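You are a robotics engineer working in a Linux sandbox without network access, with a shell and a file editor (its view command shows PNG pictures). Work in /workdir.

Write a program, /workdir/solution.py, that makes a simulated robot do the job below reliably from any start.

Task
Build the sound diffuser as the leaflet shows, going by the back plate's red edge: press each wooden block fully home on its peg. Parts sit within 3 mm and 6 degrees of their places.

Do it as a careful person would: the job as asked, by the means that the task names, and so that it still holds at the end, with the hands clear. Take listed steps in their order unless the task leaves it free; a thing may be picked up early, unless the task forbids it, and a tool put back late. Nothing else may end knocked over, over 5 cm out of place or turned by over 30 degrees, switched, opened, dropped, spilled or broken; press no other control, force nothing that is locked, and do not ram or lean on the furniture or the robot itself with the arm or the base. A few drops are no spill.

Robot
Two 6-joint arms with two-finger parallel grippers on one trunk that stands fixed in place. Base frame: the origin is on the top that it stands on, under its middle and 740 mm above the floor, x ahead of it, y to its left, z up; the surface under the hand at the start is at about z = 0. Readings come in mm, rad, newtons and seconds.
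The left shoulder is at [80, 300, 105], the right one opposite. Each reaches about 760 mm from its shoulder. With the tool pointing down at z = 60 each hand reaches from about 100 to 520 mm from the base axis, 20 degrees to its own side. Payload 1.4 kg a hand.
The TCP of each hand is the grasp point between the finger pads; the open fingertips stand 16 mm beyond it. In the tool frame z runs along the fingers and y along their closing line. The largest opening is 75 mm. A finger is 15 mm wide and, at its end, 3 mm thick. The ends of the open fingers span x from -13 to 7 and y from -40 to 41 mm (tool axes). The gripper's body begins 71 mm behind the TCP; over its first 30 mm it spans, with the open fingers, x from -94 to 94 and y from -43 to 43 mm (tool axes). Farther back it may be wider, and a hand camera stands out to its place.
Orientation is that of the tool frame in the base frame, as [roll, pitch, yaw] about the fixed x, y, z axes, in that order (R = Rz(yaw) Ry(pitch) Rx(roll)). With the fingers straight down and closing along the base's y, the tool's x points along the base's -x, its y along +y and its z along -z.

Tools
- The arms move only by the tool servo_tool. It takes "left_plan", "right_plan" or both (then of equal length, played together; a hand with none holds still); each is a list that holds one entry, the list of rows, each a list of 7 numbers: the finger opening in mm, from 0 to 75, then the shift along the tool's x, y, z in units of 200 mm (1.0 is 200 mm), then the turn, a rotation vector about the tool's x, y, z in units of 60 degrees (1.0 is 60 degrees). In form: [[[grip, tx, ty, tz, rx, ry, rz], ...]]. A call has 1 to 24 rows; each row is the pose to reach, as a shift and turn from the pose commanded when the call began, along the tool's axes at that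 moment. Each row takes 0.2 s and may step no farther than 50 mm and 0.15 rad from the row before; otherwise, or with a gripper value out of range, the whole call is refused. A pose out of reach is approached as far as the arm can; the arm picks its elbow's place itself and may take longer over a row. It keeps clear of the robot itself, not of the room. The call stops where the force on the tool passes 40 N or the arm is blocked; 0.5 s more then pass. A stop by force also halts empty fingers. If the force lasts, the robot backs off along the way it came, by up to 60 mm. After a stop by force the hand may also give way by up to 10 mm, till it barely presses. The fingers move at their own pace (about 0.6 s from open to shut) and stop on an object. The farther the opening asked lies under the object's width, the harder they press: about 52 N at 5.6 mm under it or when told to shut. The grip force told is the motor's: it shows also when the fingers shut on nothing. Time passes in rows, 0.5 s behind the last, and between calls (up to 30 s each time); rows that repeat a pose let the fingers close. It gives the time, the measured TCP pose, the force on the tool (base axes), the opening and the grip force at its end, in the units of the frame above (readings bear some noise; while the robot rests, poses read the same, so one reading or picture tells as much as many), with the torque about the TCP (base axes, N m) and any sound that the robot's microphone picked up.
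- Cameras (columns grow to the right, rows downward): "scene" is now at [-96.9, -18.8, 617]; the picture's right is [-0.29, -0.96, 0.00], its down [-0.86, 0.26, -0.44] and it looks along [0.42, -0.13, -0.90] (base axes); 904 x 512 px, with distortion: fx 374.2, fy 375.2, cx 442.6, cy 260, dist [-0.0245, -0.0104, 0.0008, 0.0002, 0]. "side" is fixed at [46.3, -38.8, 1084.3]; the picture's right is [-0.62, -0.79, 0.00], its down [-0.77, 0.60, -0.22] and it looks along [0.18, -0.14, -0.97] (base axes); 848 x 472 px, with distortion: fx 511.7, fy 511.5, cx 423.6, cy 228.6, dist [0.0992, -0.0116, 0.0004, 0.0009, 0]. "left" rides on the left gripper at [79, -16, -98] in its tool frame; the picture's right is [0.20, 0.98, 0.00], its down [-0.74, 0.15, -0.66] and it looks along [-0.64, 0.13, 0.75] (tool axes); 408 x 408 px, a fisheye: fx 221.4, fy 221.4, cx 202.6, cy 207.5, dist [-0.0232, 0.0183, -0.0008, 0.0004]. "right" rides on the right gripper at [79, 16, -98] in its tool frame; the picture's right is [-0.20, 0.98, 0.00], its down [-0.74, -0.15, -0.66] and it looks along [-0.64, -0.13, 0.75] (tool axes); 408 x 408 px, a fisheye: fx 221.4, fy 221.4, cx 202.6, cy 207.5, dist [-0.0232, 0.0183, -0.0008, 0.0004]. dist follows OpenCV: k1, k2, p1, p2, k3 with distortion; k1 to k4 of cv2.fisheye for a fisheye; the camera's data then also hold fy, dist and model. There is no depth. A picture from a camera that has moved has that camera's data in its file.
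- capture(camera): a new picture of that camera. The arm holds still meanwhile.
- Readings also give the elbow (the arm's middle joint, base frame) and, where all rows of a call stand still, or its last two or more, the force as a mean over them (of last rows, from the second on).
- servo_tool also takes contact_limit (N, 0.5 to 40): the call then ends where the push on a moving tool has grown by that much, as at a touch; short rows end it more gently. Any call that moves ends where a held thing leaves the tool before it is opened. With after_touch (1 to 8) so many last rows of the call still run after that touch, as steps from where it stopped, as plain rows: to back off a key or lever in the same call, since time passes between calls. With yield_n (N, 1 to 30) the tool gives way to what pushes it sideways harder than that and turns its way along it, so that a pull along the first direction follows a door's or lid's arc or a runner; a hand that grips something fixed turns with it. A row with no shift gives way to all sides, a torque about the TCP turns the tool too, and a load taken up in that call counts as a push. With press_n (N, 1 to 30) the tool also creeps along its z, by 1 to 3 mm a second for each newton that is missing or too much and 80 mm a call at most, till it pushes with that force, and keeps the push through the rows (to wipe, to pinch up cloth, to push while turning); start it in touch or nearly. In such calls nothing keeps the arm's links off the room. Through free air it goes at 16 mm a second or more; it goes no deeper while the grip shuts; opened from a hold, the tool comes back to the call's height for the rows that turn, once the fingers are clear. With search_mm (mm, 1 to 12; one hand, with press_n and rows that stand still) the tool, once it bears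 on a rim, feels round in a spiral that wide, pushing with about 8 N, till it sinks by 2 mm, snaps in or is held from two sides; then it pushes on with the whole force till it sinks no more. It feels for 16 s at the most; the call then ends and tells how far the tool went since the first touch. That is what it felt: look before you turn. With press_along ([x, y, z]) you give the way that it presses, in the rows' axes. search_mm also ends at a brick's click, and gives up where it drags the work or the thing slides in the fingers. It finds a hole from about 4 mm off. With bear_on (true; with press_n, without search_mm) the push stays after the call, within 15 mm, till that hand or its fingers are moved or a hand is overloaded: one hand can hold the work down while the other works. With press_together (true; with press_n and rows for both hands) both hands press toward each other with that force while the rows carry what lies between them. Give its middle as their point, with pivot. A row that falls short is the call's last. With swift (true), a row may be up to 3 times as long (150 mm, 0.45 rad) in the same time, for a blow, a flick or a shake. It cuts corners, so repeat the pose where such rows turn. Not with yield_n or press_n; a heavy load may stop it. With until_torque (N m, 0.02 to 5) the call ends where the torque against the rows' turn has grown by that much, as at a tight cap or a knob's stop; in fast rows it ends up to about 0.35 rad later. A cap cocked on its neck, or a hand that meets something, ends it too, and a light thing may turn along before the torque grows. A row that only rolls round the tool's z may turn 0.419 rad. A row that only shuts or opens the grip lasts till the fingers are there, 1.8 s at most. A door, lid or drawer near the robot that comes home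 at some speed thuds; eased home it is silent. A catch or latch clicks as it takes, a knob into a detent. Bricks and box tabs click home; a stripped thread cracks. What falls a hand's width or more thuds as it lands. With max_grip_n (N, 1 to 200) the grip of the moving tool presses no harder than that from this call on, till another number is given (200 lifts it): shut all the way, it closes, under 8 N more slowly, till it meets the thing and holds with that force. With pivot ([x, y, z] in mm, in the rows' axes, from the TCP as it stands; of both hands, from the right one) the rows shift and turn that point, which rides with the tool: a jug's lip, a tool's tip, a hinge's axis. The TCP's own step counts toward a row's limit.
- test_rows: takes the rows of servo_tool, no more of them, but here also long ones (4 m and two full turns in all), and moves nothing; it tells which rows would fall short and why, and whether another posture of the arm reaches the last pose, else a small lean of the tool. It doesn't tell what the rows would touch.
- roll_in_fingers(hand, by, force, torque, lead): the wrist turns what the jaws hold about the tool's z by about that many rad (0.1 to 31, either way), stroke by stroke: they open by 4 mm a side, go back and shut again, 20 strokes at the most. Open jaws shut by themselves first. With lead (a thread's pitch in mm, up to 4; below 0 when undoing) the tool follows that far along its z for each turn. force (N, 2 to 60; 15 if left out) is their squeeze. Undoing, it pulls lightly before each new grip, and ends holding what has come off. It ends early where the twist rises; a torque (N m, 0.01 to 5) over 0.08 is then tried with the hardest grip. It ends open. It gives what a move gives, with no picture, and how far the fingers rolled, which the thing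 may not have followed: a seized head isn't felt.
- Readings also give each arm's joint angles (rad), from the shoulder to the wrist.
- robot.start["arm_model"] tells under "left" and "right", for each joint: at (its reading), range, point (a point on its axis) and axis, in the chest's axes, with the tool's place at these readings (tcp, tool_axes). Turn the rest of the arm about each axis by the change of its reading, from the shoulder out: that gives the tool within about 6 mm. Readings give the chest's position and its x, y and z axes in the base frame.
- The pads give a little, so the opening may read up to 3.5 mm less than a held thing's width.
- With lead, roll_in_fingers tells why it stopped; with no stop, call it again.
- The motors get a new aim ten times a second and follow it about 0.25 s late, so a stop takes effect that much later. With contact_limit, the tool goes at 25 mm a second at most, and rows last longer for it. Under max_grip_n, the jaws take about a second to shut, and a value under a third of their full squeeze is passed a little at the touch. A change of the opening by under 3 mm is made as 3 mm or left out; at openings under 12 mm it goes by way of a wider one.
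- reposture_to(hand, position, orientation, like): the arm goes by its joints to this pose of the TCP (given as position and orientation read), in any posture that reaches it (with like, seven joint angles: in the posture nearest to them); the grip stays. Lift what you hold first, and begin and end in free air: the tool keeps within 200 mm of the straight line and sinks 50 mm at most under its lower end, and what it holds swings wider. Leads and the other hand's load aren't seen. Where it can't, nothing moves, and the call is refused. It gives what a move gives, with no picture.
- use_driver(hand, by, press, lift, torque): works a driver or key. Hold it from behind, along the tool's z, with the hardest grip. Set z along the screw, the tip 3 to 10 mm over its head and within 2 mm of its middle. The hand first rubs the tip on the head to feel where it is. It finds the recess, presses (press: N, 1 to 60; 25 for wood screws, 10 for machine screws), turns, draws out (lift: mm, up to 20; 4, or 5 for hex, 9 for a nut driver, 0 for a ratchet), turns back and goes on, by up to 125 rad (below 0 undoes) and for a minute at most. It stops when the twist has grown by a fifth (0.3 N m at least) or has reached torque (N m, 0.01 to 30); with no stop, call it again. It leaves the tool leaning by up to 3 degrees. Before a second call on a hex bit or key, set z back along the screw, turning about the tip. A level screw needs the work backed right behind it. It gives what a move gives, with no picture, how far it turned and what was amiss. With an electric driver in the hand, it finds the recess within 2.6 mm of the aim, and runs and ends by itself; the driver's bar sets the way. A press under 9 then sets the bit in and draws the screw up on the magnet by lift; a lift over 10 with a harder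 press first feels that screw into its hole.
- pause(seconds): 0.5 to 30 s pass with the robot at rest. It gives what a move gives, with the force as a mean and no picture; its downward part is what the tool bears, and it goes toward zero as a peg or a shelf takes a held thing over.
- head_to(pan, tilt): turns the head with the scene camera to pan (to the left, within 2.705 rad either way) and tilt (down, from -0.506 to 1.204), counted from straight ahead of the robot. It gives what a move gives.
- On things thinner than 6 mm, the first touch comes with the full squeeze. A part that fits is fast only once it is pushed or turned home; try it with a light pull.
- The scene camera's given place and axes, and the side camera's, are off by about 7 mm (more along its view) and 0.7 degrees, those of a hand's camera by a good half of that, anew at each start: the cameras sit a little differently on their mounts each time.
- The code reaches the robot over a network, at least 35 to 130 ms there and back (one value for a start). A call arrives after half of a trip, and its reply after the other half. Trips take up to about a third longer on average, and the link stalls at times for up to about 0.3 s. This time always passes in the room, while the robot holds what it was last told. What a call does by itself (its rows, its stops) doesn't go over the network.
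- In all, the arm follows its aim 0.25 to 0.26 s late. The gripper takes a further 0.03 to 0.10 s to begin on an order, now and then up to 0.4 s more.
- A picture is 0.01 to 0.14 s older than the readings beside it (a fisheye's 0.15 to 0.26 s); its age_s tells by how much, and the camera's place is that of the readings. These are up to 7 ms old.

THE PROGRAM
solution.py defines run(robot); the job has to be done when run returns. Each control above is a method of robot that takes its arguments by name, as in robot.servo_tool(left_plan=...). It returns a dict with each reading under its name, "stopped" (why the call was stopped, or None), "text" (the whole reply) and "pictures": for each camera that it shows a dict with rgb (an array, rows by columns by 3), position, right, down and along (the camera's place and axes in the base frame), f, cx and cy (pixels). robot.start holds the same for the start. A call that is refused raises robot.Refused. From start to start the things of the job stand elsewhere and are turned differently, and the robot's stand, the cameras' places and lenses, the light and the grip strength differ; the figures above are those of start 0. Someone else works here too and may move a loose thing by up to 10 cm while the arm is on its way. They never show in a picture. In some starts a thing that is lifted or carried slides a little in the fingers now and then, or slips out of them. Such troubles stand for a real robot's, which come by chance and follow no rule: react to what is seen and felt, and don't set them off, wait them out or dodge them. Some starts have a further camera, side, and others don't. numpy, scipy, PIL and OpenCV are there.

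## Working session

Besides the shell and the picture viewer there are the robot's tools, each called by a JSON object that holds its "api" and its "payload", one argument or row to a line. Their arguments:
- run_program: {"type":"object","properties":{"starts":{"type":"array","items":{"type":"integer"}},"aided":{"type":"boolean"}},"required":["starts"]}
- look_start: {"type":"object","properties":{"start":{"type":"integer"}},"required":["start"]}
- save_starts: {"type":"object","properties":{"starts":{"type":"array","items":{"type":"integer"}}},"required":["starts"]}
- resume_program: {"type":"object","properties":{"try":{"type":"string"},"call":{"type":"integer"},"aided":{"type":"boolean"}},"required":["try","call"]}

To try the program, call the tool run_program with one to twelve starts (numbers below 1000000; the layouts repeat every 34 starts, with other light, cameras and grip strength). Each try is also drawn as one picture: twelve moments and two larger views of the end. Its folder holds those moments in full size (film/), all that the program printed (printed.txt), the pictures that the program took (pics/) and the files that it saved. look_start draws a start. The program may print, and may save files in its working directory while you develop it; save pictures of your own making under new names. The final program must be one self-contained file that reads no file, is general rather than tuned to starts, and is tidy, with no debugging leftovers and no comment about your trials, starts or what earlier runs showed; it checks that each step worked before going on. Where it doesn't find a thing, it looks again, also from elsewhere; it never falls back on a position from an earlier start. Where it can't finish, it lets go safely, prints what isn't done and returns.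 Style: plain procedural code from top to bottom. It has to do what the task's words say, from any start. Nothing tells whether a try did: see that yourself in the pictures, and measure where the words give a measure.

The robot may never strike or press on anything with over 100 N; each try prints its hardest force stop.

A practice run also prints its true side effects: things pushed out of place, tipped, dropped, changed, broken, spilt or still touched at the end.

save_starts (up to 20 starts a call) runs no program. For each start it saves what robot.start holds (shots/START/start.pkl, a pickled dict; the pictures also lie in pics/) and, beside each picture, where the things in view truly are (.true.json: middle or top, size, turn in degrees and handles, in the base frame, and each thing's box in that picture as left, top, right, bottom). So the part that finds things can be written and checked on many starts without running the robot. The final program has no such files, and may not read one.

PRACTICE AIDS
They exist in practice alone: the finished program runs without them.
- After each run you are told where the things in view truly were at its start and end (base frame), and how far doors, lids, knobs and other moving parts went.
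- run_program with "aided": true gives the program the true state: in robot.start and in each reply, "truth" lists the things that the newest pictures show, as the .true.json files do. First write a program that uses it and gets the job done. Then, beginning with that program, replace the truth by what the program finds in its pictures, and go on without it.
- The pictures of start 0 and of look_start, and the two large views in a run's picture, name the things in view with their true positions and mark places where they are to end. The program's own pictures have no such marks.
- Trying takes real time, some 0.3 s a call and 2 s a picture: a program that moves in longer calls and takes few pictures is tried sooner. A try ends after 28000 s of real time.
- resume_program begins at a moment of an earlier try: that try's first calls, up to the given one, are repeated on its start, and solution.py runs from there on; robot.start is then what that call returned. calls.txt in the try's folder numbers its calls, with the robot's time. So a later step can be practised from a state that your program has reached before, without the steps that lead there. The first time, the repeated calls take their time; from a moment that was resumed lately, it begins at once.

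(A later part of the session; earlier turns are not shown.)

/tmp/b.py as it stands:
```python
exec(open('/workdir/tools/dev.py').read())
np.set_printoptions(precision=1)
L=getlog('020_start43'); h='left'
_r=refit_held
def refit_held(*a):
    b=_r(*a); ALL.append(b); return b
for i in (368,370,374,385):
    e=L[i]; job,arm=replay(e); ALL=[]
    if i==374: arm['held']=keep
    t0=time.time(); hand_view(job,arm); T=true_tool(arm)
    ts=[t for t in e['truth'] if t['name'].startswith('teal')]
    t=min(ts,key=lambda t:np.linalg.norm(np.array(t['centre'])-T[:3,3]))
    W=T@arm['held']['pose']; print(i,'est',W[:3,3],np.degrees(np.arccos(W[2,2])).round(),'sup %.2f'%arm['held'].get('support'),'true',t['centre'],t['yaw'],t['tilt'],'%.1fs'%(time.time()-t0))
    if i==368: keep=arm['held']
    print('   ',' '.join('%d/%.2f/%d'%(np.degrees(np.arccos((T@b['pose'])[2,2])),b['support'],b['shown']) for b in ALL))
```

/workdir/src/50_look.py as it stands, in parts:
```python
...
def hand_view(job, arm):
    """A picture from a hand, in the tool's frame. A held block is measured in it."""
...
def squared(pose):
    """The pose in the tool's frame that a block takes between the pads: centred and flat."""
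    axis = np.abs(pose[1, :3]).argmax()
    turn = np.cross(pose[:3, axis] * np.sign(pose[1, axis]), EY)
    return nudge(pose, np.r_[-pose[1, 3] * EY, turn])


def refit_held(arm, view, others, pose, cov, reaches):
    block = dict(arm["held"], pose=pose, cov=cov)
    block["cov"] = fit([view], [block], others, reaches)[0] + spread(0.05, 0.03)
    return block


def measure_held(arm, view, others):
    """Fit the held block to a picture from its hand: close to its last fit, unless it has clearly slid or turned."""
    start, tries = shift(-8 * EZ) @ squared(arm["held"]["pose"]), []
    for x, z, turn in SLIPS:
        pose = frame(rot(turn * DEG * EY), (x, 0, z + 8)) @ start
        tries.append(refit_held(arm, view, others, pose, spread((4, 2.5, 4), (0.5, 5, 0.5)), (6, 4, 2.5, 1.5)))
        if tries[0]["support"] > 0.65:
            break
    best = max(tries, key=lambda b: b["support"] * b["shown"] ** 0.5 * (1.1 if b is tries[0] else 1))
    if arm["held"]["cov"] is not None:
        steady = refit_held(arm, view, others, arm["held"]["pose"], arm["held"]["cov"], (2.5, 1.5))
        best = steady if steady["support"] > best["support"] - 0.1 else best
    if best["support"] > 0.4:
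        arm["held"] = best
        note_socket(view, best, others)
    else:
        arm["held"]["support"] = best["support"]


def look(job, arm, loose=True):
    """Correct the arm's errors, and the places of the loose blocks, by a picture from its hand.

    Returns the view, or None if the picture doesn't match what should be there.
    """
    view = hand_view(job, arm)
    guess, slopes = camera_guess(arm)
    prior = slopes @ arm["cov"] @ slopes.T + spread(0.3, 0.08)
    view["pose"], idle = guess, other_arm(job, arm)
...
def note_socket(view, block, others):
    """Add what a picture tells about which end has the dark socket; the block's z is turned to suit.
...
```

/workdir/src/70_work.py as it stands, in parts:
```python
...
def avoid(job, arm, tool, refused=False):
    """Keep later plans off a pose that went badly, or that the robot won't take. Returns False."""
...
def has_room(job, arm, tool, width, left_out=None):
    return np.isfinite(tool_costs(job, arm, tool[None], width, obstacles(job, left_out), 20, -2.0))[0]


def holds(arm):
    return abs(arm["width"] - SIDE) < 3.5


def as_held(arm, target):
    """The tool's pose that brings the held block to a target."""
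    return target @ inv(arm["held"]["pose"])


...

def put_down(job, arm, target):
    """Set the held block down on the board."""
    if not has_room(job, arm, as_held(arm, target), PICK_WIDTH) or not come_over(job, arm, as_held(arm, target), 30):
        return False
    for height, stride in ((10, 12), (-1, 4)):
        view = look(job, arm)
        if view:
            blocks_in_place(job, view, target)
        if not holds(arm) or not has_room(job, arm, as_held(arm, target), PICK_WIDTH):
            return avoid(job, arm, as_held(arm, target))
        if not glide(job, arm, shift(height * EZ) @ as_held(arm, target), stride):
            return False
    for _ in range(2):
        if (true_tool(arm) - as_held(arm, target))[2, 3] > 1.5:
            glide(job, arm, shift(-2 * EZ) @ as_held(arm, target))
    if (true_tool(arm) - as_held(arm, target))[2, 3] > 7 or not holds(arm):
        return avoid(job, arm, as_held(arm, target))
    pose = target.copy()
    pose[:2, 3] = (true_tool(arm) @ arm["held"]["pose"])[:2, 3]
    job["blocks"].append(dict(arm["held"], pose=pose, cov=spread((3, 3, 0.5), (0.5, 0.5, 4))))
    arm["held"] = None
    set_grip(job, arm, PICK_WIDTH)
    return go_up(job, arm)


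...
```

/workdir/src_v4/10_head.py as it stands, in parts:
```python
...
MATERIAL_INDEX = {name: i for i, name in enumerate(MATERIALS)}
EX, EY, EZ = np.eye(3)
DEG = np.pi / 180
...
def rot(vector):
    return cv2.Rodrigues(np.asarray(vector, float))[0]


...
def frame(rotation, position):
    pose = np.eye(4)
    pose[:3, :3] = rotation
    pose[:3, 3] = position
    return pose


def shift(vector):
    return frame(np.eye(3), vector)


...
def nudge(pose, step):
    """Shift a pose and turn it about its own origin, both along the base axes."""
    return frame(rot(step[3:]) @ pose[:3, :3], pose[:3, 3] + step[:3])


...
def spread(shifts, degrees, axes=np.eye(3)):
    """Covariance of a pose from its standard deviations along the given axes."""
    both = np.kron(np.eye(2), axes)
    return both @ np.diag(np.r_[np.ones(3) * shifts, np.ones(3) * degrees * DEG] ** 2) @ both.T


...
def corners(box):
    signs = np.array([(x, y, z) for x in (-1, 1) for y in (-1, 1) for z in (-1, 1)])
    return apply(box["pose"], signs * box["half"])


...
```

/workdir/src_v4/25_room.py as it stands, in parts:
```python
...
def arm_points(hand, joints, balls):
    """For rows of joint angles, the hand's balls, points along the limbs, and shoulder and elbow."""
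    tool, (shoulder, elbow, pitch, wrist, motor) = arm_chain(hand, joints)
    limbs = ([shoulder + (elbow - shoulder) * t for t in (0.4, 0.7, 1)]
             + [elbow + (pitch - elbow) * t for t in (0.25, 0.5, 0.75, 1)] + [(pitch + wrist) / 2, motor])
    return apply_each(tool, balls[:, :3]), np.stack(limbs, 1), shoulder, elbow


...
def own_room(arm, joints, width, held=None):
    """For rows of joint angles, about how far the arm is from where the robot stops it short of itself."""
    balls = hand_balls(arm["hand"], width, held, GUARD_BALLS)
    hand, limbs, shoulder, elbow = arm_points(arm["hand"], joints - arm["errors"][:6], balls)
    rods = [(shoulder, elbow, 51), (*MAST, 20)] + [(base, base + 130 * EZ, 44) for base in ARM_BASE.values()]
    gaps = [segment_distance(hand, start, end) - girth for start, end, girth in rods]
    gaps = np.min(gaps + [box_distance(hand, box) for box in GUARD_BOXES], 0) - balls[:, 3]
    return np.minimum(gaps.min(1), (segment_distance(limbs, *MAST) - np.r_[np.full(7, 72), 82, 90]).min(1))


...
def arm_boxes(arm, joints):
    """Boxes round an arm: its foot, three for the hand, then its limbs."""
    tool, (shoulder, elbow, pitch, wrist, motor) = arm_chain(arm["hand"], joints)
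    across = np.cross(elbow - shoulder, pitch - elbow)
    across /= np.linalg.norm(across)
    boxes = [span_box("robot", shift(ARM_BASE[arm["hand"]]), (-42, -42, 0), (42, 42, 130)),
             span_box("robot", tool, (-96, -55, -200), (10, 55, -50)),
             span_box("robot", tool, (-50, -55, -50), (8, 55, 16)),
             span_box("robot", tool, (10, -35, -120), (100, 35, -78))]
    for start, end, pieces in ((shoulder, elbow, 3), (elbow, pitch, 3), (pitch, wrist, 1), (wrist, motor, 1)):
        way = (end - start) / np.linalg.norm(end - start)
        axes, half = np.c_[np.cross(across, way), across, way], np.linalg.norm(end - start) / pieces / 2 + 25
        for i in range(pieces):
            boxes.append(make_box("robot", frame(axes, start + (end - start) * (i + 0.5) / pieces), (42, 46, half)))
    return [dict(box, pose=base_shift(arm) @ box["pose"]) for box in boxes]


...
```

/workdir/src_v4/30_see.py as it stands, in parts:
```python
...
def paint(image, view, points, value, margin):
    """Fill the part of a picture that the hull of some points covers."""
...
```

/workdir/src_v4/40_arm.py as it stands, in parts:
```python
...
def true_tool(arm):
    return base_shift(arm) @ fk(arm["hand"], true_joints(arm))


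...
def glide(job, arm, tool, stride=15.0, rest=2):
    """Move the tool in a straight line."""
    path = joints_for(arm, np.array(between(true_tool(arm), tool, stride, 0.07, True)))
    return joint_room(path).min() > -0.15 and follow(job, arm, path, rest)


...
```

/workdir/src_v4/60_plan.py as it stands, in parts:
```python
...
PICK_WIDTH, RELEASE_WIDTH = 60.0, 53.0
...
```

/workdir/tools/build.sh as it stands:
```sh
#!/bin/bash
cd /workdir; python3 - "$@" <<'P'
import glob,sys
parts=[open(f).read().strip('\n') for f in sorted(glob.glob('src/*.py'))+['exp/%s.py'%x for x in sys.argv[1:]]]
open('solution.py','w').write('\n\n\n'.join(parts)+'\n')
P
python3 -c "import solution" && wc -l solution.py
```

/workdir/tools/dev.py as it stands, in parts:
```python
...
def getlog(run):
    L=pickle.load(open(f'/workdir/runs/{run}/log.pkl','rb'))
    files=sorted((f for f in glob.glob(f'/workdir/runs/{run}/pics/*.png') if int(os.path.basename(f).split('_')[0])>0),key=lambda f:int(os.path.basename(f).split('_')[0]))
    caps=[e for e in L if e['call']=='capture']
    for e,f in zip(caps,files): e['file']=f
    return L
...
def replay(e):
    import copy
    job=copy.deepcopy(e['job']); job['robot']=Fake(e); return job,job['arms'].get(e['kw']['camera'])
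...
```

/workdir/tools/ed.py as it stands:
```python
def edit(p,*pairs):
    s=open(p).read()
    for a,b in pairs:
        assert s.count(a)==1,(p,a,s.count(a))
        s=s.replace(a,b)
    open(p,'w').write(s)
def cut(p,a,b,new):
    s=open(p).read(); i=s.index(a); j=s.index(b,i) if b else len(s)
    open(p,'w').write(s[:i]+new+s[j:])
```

```bash
cd /workdir && cp src_v4/50_look.py src/50_look.py && python3 - <<'E'
import sys; sys.path.insert(0,'tools')
from ed import *
cut('src/50_look.py','def measure_held(','def look(','''def slipped(pose, x, z, turn):
    """A pose in the tool's frame after a slide along the pads and a turn between them."""
    return frame(rot(turn * DEG * EY), (x, 0, z + 8)) @ shift(-8 * EZ) @ pose


def colour_slips(view, block):
    """The slips of a held block, all different, after which its outline best encloses its colour."""
    gains = (2 * view["material"][..., MATERIAL_INDEX[block["kind"]]] - 1) * view["usable"]
    start, random, slips = squared(block["pose"]), np.random.default_rng(0), []

    def score(slip):
        points = corners(dict(block, pose=slipped(start, *slip)))
        return gains[paint(np.zeros_like(view["usable"]), view, points, 1, 0) > 0].sum()
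    for turn in range(-45, 46, 15):
        best = np.array([0, 0, turn])
        for width in (5, 2.5, 1.2):
            best = max(best + np.vstack([np.zeros(3), width * random.standard_normal((16, 3))]), key=score)
        slips.append(best)
    return sorted(slips, key=score)[-4:]


def measure_held(arm, view, others):
    """Fit the held block to a picture from its hand: close to its last fit, unless it has clearly slid or turned."""
    start, tries, loose = squared(arm["held"]["pose"]), [], spread((4, 2.5, 4), (0.5, 5, 0.5))
    for x, z, turn in [(0, 0, 0)] + [(x, z, t) for t in (0, 12, -12) for x, z in ((0, 7), (7, 0), (-7, 0), (0, -7))]:
        pose = nudge(start, np.array([x, 0, z, 0, turn * DEG, 0]))
        tries.append(refit_held(arm, view, others, pose, loose, (6, 4, 2.5, 1.5)))
        if tries[0]["support"] > 0.65:
            break
    if max(b["support"] for b in tries) < 0.65:
        far = [refit_held(arm, view, others, slipped(start, *slip), loose, (6, 4, 2.5, 1.5))
               for slip in colour_slips(view, arm["held"])]
        tries += [b for b in far if b["support"] > 0.65]
    best = max(tries, key=lambda b: b["support"] * b["shown"] ** 0.5 * (1.1 if b is tries[0] else 1))
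    if arm["held"]["cov"] is not None:
        steady = refit_held(arm, view, others, arm["held"]["pose"], arm["held"]["cov"], (2.5, 1.5))
        best = steady if steady["support"] > best["support"] - 0.1 else best
    if best["support"] > 0.4:
        arm["held"] = best
        note_socket(view, best, others)
    else:
        arm["held"]["support"] = best["support"]


''')
E
sed -n '/^def measure_held/,/^def look/p' src/50_look.py | tail -8; OMP_NUM_THREADS=1 python3 /tmp/b.py
cat > tools/heldcmp.py <<'E'
import sys; sys.path.insert(0,'tools')
from dev import *
np.set_printoptions(precision=1)
n=0
for run in sys.argv[1:]:
    L=getlog(run)
    for i,e in enumerate(L[:-1]):
        if e['call']!='capture' or e['kw']['camera']=='scene' or not e.get('job'): continue
        h=e['kw']['camera']
        if e['job']['arms'][h]['held'] is None: continue
        n+=1
        after=L[i+1]['job']['arms'][h]
        if after['held'] is None or after['held'].get('support',1)>0.66: continue
        job,arm=replay(e); t0=time.time(); hand_view(job,arm); T=true_tool(after)
        ts=[t for t in e['truth'] if t['name'].startswith(arm['held']['kind']) and 'block' in t['name']]
        if not ts: continue
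        t=min(ts,key=lambda t:np.linalg.norm(np.array(t['centre'])-T[:3,3]))
        tilt=lambda b:np.degrees(np.arccos(abs((T@b['pose'])[2,2])))
        tt=min(t['tilt'],180-t['tilt'])
        print(run,i,e['stack'][1:3],arm['held']['kind'],'old sup %.2f err %.0f | new sup %.2f err %.0f  %.1fs'%(after['held']['support'],tilt(after['held'])-tt,arm['held']['support'],tilt(arm['held'])-tt,time.time()-t0))
print(n)
E
OMP_NUM_THREADS=1 python3 tools/heldcmp.py $(ls runs | grep -E '^0(18|19|20)') | cut -c1-140
```

```text
    if best["support"] > 0.4:
        arm["held"] = best
        note_socket(view, best, others)
    else:
        arm["held"]["support"] = best["support"]


def look(job, arm, loose=True):
368 est [167.2  22.2  53.3] 65.0 sup 0.90 true [158.0, 30.0, 50.0] -101.0 69 0.2s
    94/0.43/52 100/0.37/58 100/0.41/59 95/0.38/51 94/0.36/51 81/0.42/32 82/0.33/32 84/0.44/32 88/0.40/39 109/0.31/65 111/0.48/68 111/0.36/66 110/0.35/66 90/0.33/52 59/0.57/39 77/0.75/38 65/0.90/32
370 est [167.5  28.3  89.9] 75.0 sup 0.77 true [157.0, 37.0, 85.0] -100.0 68 0.2s
    113/0.39/69 109/0.42/68 104/0.37/67 107/0.42/66 108/0.33/67 97/0.43/59 99/0.37/64 100/0.36/58 99/0.36/58 127/0.47/67 125/0.45/68 128/0.37/69 119/0.23/72 94/0.42/58 93/0.38/58 74/0.75/38 74/0.77/38 110/0.12/68
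374 est [264.1 122.2  55.9] 35.0 sup 0.95 true [257.0, 123.0, 57.0] 60.0 29 0.1s
    25/0.44/32 25/0.96/32 24/0.96/32 22/0.39/32 23/0.46/32 12/0.55/40 16/0.91/38 11/0.28/51 10/0.32/51 35/0.95/38 38/0.62/40 35/0.95/38 34/0.96/32 24/0.45/32
385 est [258.5 116.   70. ] 69.0 sup 0.60 true [248.0, 124.0, 72.0] -151.0 62 0.2s
    90/0.42/66 91/0.43/65 89/0.41/67 78/0.47/70 88/0.40/67 77/0.47/70 79/0.31/71 69/0.60/67 74/0.35/69 103/0.48/52 102/0.45/52 110/0.49/48 104/0.34/53 116/0.51/48 78/0.46/70 76/0.45/68 109/0.35/51 90/0.44/66
018_start10 353 ['look', 'line_up'] teal old sup 0.62 err 0 | new sup 0.62 err 0  0.2s
018_start10 358 ['look', 'line_up'] teal old sup 0.58 err -3 | new sup 0.58 err -3  0.2s
018_start10 362 ['look', 'line_up'] teal old sup 0.64 err -3 | new sup 0.64 err -3  0.2s
018_start10 553 ['look', 'line_up'] brown old sup 0.62 err -1 | new sup 0.62 err -1  0.1s
018_start13 607 ['look', 'line_up'] brown old sup 0.65 err 0 | new sup 0.65 err 0  0.1s
018_start13 612 ['look', 'line_up'] brown old sup 0.64 err 0 | new sup 0.64 err 0  0.1s
018_start13 641 ['look', 'put_down'] brown old sup 0.62 err 1 | new sup 0.62 err 1  0.1s
018_start14 260 ['look', 'put_down'] teal old sup 0.59 err 0 | new sup 0.59 err 0  0.1s
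018_start14 262 ['look', 'put_down'] teal old sup 0.64 err 0 | new sup 0.64 err 0  0.2s
018_start14 641 ['look', 'line_up'] brown old sup 0.65 err 0 | new sup 0.65 err 0  0.1s
018_start16 216 ['look', 'put_down'] orange old sup 0.51 err -2 | new sup 0.51 err -2  0.2s
018_start16 592 ['look', 'press_home'] brown old sup 0.64 err -0 | new sup 0.64 err -0  0.1s
018_start17 629 ['look', 'line_up'] brown old sup 0.66 err 0 | new sup 0.66 err 0  0.1s
018_start17 681 ['look', 'line_up'] brown old sup 0.66 err -0 | new sup 0.66 err -0  0.1s
018_start19 162 ['look', 'line_up'] orange old sup 0.64 err 0 | new sup 0.64 err 0  0.1s
018_start2 640 ['look', 'press_home'] brown old sup 0.65 err -0 | new sup 0.65 err -0  0.1s
018_start2 642 ['look', 'line_up'] brown old sup 0.66 err 0 | new sup 0.66 err 0  0.1s
018_start20 588 ['look', 'line_up'] brown old sup 0.62 err 0 | new sup 0.62 err 0  0.1s
018_start20 605 ['look', 'line_up'] brown old sup 0.65 err -2 | new sup 0.65 err -2  0.1s
019_start23 466 ['look', 'line_up'] brown old sup 0.66 err -0 | new sup 0.66 err -0  0.1s
019_start23 469 ['look', 'line_up'] brown old sup 0.64 err -1 | new sup 0.64 err -1  0.1s
019_start23 662 ['look', 'press_home'] brown old sup 0.58 err 1 | new sup 0.58 err 1  0.1s
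019_start23 664 ['look', 'line_up'] brown old sup 0.64 err -0 | new sup 0.64 err -0  0.0s
019_start23 666 ['look', 'line_up'] brown old sup 0.64 err 0 | new sup 0.64 err 0  0.1s
019_start23 680 ['look', 'line_up'] brown old sup 0.66 err 0 | new sup 0.66 err 0  0.1s
019_start24 253 ['look', 'line_up'] teal old sup 0.65 err -1 | new sup 0.65 err -1  0.1s
019_start24 375 ['look', 'press_home'] teal old sup 0.66 err 1 | new sup 0.66 err 1  0.1s
019_start24 598 ['look', 'press_home'] brown old sup 0.64 err -0 | new sup 0.64 err -0  0.1s
019_start24 600 ['look', 'line_up'] brown old sup 0.64 err 0 | new sup 0.64 err 0  0.1s
019_start24 603 ['look', 'line_up'] brown old sup 0.63 err 0 | new sup 0.63 err 0  0.1s
019_start24 605 ['look', 'line_up'] brown old sup 0.62 err -0 | new sup 0.62 err -0  0.2s
019_start24 607 ['look', 'line_up'] brown old sup 0.64 err 0 | new sup 0.64 err 0  0.2s
019_start24 612 ['look', 'line_up'] brown old sup 0.65 err 0 | new sup 0.65 err 0  0.2s
019_start24 697 ['look', 'press_home'] brown old sup 0.63 err -0 | new sup 0.63 err -0  0.1s
019_start24 699 ['look', 'line_up'] brown old sup 0.53 err 0 | new sup 0.53 err 0  0.2s
019_start24 701 ['look', 'line_up'] brown old sup 0.65 err -1 | new sup 0.65 err -1  0.2s
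019_start24 713 ['look', 'line_up'] brown old sup 0.56 err 0 | new sup 0.56 err 0  0.2s
019_start28 492 ['look', 'line_up'] teal old sup 0.65 err -1 | new sup 0.65 err -1  0.1s
019_start28 625 ['look', 'press_home'] brown old sup 0.58 err 1 | new sup 0.58 err 1  0.1s
019_start28 629 ['look', 'line_up'] brown old sup 0.64 err 1 | new sup 0.64 err 1  0.1s
019_start30 404 ['look', 'line_up'] teal old sup 0.64 err 0 | new sup 0.64 err 0  0.1s
019_start30 678 ['look', 'press_home'] brown old sup 0.65 err -0 | new sup 0.65 err -0  0.1s
019_start30 680 ['look', 'line_up'] brown old sup 0.66 err 0 | new sup 0.66 err 0  0.1s
019_start31 130 ['look', 'press_home'] orange old sup 0.64 err -0 | new sup 0.64 err -0  0.0s
019_start31 490 ['look', 'line_up'] brown old sup 0.65 err -1 | new sup 0.65 err -1  0.0s
019_start31 492 ['look', 'line_up'] brown old sup 0.63 err 0 | new sup 0.63 err 0  0.1s
019_start31 495 ['look', 'line_up'] brown old sup 0.66 err 1 | new sup 0.66 err 1  0.1s
019_start31 497 ['look', 'line_up'] brown old sup 0.65 err 1 | new sup 0.65 err 1  0.0s
019_start31 569 ['look', 'line_up'] brown old sup 0.64 err 0 | new sup 0.64 err 0  0.1s
019_start31 577 ['look', 'line_up'] brown old sup 0.66 err -0 | new sup 0.66 err -0  0.1s
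019_start32 545 ['look', 'press_home'] brown old sup 0.64 err -0 | new sup 0.64 err -0  0.1s
019_start32 604 ['look', 'line_up'] brown old sup 0.64 err 0 | new sup 0.64 err 0  0.1s
019_start32 613 ['look', 'line_up'] brown old sup 0.66 err 1 | new sup 0.66 err 1  0.1s
019_start33 643 ['pick_up', 'carry_out'] brown old sup 0.65 err -0 | new sup 0.65 err -0  0.2s
019_start33 667 ['look', 'press_home'] brown old sup 0.61 err 0 | new sup 0.61 err 0  0.0s
019_start34 181 ['look', 'press_home'] orange old sup 0.65 err -0 | new sup 0.65 err -0  0.1s
019_start34 582 ['look', 'press_home'] brown old sup 0.58 err 0 | new sup 0.58 err 0  0.1s
019_start34 584 ['look', 'line_up'] brown old sup 0.64 err -0 | new sup 0.64 err -0  0.1s
019_start34 586 ['look', 'line_up'] brown old sup 0.65 err 0 | new sup 0.65 err 0  0.1s
019_start34 600 ['look', 'line_up'] brown old sup 0.65 err -1 | new sup 0.65 err -1  0.1s
020_start35 145 ['look', 'line_up'] orange old sup 0.63 err -1 | new sup 0.63 err -1  0.1s
020_start35 147 ['look', 'line_up'] orange old sup 0.60 err -1 | new sup 0.60 err -1  0.1s
020_start35 450 ['look', 'line_up'] teal old sup 0.59 err -1 | new sup 0.59 err -1  0.2s
020_start35 454 ['look', 'line_up'] teal old sup 0.63 err 1 | new sup 0.63 err 1  0.2s
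020_start35 459 ['look', 'line_up'] teal old sup 0.66 err 0 | new sup 0.66 err 0  0.0s
020_start35 461 ['look', 'line_up'] teal old sup 0.65 err -0 | new sup 0.65 err -0  0.1s
020_start35 463 ['look', 'line_up'] teal old sup 0.64 err -0 | new sup 0.64 err -0  0.0s
020_start35 465 ['look', 'line_up'] teal old sup 0.66 err -1 | new sup 0.66 err -1  0.0s
020_start35 712 ['look', 'put_down'] brown old sup 0.63 err -0 | new sup 0.63 err -0  0.1s
020_start35 732 ['look', 'line_up'] brown old sup 0.65 err -0 | new sup 0.65 err -0  0.0s
020_start37 632 ['look', 'line_up'] brown old sup 0.66 err -0 | new sup 0.66 err -0  0.1s
020_start37 797 ['look', 'put_down'] brown old sup 0.66 err -0 | new sup 0.66 err -0  0.1s
020_start37 817 ['look', 'press_home'] brown old sup 0.66 err -0 | new sup 0.66 err -0  0.0s
020_start39 183 ['look', 'press_home'] orange old sup 0.62 err 1 | new sup 0.62 err 1  0.1s
020_start39 441 ['look', 'line_up'] brown old sup 0.66 err 0 | new sup 0.66 err 0  0.1s
020_start39 517 ['look', 'press_home'] brown old sup 0.60 err -0 | new sup 0.60 err -0  0.1s
020_start39 519 ['look', 'line_up'] brown old sup 0.64 err 0 | new sup 0.64 err 0  0.1s
020_start39 522 ['look', 'line_up'] brown old sup 0.62 err 0 | new sup 0.62 err 0  0.0s
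020_start39 524 ['look', 'line_up'] brown old sup 0.64 err 0 | new sup 0.64 err 0  0.1s
020_start39 527 ['look', 'line_up'] brown old sup 0.66 err 0 | new sup 0.66 err 0  0.1s
020_start39 529 ['look', 'line_up'] brown old sup 0.63 err -1 | new sup 0.63 err -1  0.1s
020_start41 782 ['look', 'line_up'] brown old sup 0.65 err 0 | new sup 0.65 err 0  0.1s
020_start42 566 ['look', 'press_home'] brown old sup 0.62 err 0 | new sup 0.62 err 0  0.2s
020_start42 623 ['look', 'line_up'] brown old sup 0.63 err 1 | new sup 0.63 err 1  0.2s
020_start42 633 ['look', 'line_up'] brown old sup 0.65 err -1 | new sup 0.65 err -1  0.1s
020_start43 368 ['pick_up', 'carry_out'] teal old sup 0.48 err -0 | new sup 0.90 err -4  0.2s
020_start43 370 ['let_go', 'carry_out'] teal old sup 0.47 err -15 | new sup 0.77 err 7  0.2s
020_start43 374 ['look', 'put_down'] teal old sup 0.59 err 45 | new sup 0.95 err 6  0.2s
020_start43 376 ['look', 'put_down'] teal old sup 0.58 err 69 | new sup 0.58 err 69  0.2s
020_start43 381 ['let_go', 'carry_out'] teal old sup 0.50 err 28 | new sup 0.50 err 28  0.2s
020_start43 385 ['look', 'put_down'] teal old sup 0.60 err 7 | new sup 0.60 err 7  0.2s
020_start43 541 ['pick_up', 'carry_out'] brown old sup 0.65 err -1 | new sup 0.65 err -1  0.0s
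020_start43 575 ['pick_up', 'carry_out'] brown old sup 0.54 err -11 | new sup 0.54 err -11  0.2s
020_start43 692 ['look', 'press_home'] brown old sup 0.62 err -0 | new sup 0.62 err -0  0.1s
020_start43 696 ['look', 'line_up'] brown old sup 0.66 err 1 | new sup 0.66 err 1  0.1s
020_start45 205 ['look', 'press_home'] orange old sup 0.63 err -1 | new sup 0.63 err -1  0.1s
020_start45 698 ['look', 'press_home'] brown old sup 0.62 err -1 | new sup 0.62 err -1  0.1s
020_start45 737 ['look', 'put_down'] brown old sup 0.64 err 0 | new sup 0.64 err 0  0.1s
020_start45 739 ['look', 'put_down'] brown old sup 0.63 err -0 | new sup 0.63 err -0  0.2s
020_start45 798 ['look', 'line_up'] brown old sup 0.66 err -0 | new sup 0.66 err -0  0.0s
3546
```

```bash
cd /workdir && python3 - <<'E'
import sys; sys.path.insert(0,'tools')
from ed import *
edit('src/25_room.py',
('''+ [(pitch + wrist) / 2, motor])''','''
             + [(pitch + wrist) / 2, motor, 1.45 * motor - 0.45 * wrist])'''),
('''np.r_[np.full(7, 72), 82, 90]''','''np.r_[np.full(7, 72), 82, 90, 72]'''),
('''(pitch, wrist, 1), (wrist, motor, 1)):''','''(pitch, wrist, 1), (wrist, 1.5 * motor - 0.5 * wrist, 1)):'''))
edit('src/25_room.py',('''for t in (0.25, 0.5, 0.75, 1)] \n''','''for t in (0.25, 0.5, 0.75, 1)]\n'''))
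edit('src/70_work.py',
('''def put_down(job, arm, target):''','''def height_over(arm, target):
    return (true_tool(arm) - as_held(arm, target))[2, 3]


def put_down(job, arm, target):'''),
('''        if not holds(arm) or not has_room(job, arm, as_held(arm, target), PICK_WIDTH):
            return avoid(job, arm, as_held(arm, target))
        if not glide(job, arm, shift(height * EZ) @ as_held(arm, target), stride):
            return False
    for _ in range(2):
        if (true_tool(arm) - as_held(arm, target))[2, 3] > 1.5:
            glide(job, arm, shift(-2 * EZ) @ as_held(arm, target))
    if (true_tool(arm) - as_held(arm, target))[2, 3] > 7 or not holds(arm):
        return avoid(job, arm, as_held(arm, target))
''','''        if not (holds(arm) and has_room(job, arm, as_held(arm, target), PICK_WIDTH)
                and glide(job, arm, shift(height * EZ) @ as_held(arm, target), stride)
                and height_over(arm, target) < height + 12):
            return avoid(job, arm, as_held(arm, target))
    for _ in range(2):
        if height_over(arm, target) > 1.5 and arm["force"][2] < 8:
            glide(job, arm, shift(-2 * EZ) @ as_held(arm, target))
    if height_over(arm, target) > 7 or not holds(arm):
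        return avoid(job, arm, as_held(arm, target))
'''))
E
sed -n '/^def arm_points/,/^def arm_room/p' src/25_room.py; cat tools/plantest.py | head -50; cat tools/plansum.py; ls /tmp/*.txt /workdir/v 2>/dev/null | head -20
```

```text
def arm_points(hand, joints, balls):
    """For rows of joint angles, the hand's balls, points along the limbs, and shoulder and elbow."""
    tool, (shoulder, elbow, pitch, wrist, motor) = arm_chain(hand, joints)
    limbs = ([shoulder + (elbow - shoulder) * t for t in (0.4, 0.7, 1)]
             + [elbow + (pitch - elbow) * t for t in (0.25, 0.5, 0.75, 1)]
             + [(pitch + wrist) / 2, motor, 1.45 * motor - 0.45 * wrist])
    return apply_each(tool, balls[:, :3]), np.stack(limbs, 1), shoulder, elbow


def arm_room(arm, joints, width, boxes, held=None):
exec(open('/workdir/tools/dev.py').read())
def true_job(s,flip=0):
    st=load(s); tr=truth(s)
    job={'arms':{h:make_arm(st,h) for h in HANDS},'plate':shift([295.3,plate_y(s),0]),'done':[],'avoid':[],'surveyed':True,'random':np.random.default_rng(0)}
    job['leaflet']=leaflet_box(*pickle.load(open('/workdir/tools/leaf.pkl','rb'))[s])
    rng=np.random.default_rng(flip*100+s); job['blocks']=[]
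    if flip>1:
        for a in job['arms'].values(): a['errors'][:6]=rng.normal(0,2*DEG,6)
    for t in tr:
        if 'block' not in t['name']: continue
        P=tpose(t); c=np.array(t['centre'])
        if t['tilt'] not in (0,90):
            side=np.sign(c[0]-295); dev=t['tilt'] if t['tilt']<45 else abs(90-t['tilt'])
            P[:3,:3]=rot(side*dev*DEG*EY)@P[:3,:3]
        if t['tilt']>45 and (flip==1 or flip>1 and rng.random()<0.5): P=P@frame(rot(np.pi*EX),(0,0,0))
        b=make_block(t['name'].split()[0],P); b['trouble']=0; job['blocks'].append(b)
    return job
if __name__=='__main__':
  flip=int(sys.argv[1])
  for s in ([int(x) for x in sys.argv[2:]] or STARTS):
    job=true_job(s,flip); t0=time.time(); out=[]; n=len(job['blocks'])
    for cell in [c for k in STEPS for c in CELLS if DESIGN[c[0]][c[1]]==k]:
        if not any(b['kind']==DESIGN[cell[0]][cell[1]] for b in job['blocks']): job['done'].append(cell); out.append('--'); continue
        for k in range(8):
            m=plan_move(job,cell)
            if not np.isfinite(m['cost']): out.append('FAIL '+DESIGN[cell[0]][cell[1]]+str([b['pose'][:3,3].round().tolist() for b in job['blocks'] if b['kind']==DESIGN[cell[0]][cell[1]]])); job['done'].append(cell); job['blocks'].remove([b for b in job['blocks'] if b['kind']==DESIGN[cell[0]][cell[1]]][0]) if 0 else None; break
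            tag=m['hand'][0].upper() if m['cell'] else m['hand'][0]+('s' if m['target'][2,2]>0.5 else 'l')
            if m['block']['kind']!=DESIGN[cell[0]][cell[1]]: tag='*'+tag
            if m['skew'].any(): tag+='<%s>'%','.join('%d'%x for x in np.round(m['skew'][2:]/(1,DEG,DEG,DEG)))
            out.append(tag+'%.1f'%m['cost'])
            if m['cell']: job['blocks']=[b for b in job['blocks'] if b is not m['block']]; job['done'].append(cell); break
            m['block']['pose']=m['target']
    print(s,n,len(out),'%.0fs'%(time.time()-t0),' '.join(out),flush=True)
import sys,re
for f in sys.argv[1:]:
    n=0
    for l in open(f):
        w=re.sub(r'FAIL (\w+)\[(.*?\])\]',lambda m:'FAIL:'+m.group(1)+m.group(2).replace(' ','').replace('.0',''),l).split(); n+=int(w[2])
        bad=[x for x in w[4:] if 'FAIL' in x or '<' in x or '*' in x or (x!='--' and float(re.search(r'[\d.]+$',x).group())>3.6)]
        if bad: print(w[0],w[2],w[3],*bad)
    print(f,n,'moves')
/tmp/a.txt
/tmp/a1.txt
/tmp/a2.txt
/tmp/b.txt
/tmp/m1.txt
/tmp/m2.txt
/tmp/p0.txt
/tmp/p1.txt
/tmp/p2.txt

/workdir/v:
a.png
b.png
```

```bash
cd /workdir && export OMP_NUM_THREADS=1; python3 tools/plansum.py /tmp/p1.txt /tmp/p2.txt | cut -c1-150 | tail -32; (timeout 560 python3 tools/plantest.py 1 > /tmp/q1.txt &) ; timeout 560 python3 tools/plantest.py 2 > /tmp/q2.txt; sleep 5; echo NEW; python3 tools/plansum.py /tmp/q1.txt /tmp/q2.txt | cut -c1-150; wc -l /tmp/q1.txt /tmp/q2.txt
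```

```text
0 21 4s R<0,0,0,-24>3.4
3 23 5s rs<7,0,10,-24>6.8
8 22 4s ls<0,0,10,8>4.8
9 19 3s R<0,0,10,0>3.9
11 28 8s rs<0,0,0,-16>3.9 rl<7,0,0,-24>7.1
15 24 5s rs<0,0,0,-24>4.4 rl<0,0,0,-8>4.2
16 23 5s rl<0,0,0,-24>5.8
21 22 4s R<0,0,0,16>3.8 rl4.2
26 21 3s rl3.9
27 25 4s rl3.7
34 21 3s R<0,-10,0,-16>4.3
/tmp/p1.txt 750 moves
0 21 4s ls<0,0,0,8>2.5
3 21 5s R<7,-10,0,-16>4.8
5 19 3s rs<0,0,0,-8>2.3
8 22 4s ls<0,0,10,8>4.0
11 28 10s rs<0,0,0,-16>4.1 *rl7.8 *rs5.9 *rs5.5 rl<0,0,0,-16>5.9
15 24 5s rl<0,0,0,-8>4.3 ll<0,0,0,-8>3.8
21 22 5s rs<0,0,-10,0>3.0
25 22 3s ls<0,0,0,-8>2.9
26 20 3s R<0,0,0,-16>3.1
34 20 3s ls<0,0,0,8>2.5
/tmp/p2.txt 728 moves
NEW
0 21 5s R<0,0,0,-24>3.7
3 22 5s rs<7,-10,0,-8>5.7
11 26 8s rs<0,0,0,-16>4.2 rs<7,0,0,-24>5.9
15 23 6s rl<0,0,0,-24>5.5 rs<0,0,0,-8>3.2
16 22 4s rs<0,0,0,-24>5.3
25 22 3s rs3.7
34 21 5s R<0,0,0,-24>3.7
/tmp/q1.txt 741 moves
0 21 5s R<0,0,0,-24>3.9
3 21 5s R<7,-10,0,-16>4.6
8 22 4s rs4.0
9 20 4s R<0,0,10,0>3.8
11 27 10s rs<0,0,0,-16>4.4 rl<7,0,0,-24>8.1
15 24 6s rl<0,0,0,-16>5.1 ll<0,0,0,-8>4.2
16 21 3s rl4.1
17 25 7s rl4.6
25 23 5s ls<0,0,0,-8>3.5 rl4.3
26 21 5s R<0,0,0,-8>3.1 rl4.5
/tmp/q2.txt 747 moves
  33 /tmp/q1.txt
  33 /tmp/q2.txt
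  66 total
```

```bash
cd /workdir && cp -r src src_v5 && tools/build.sh spy trace
```

```text
2040 solution.py
```

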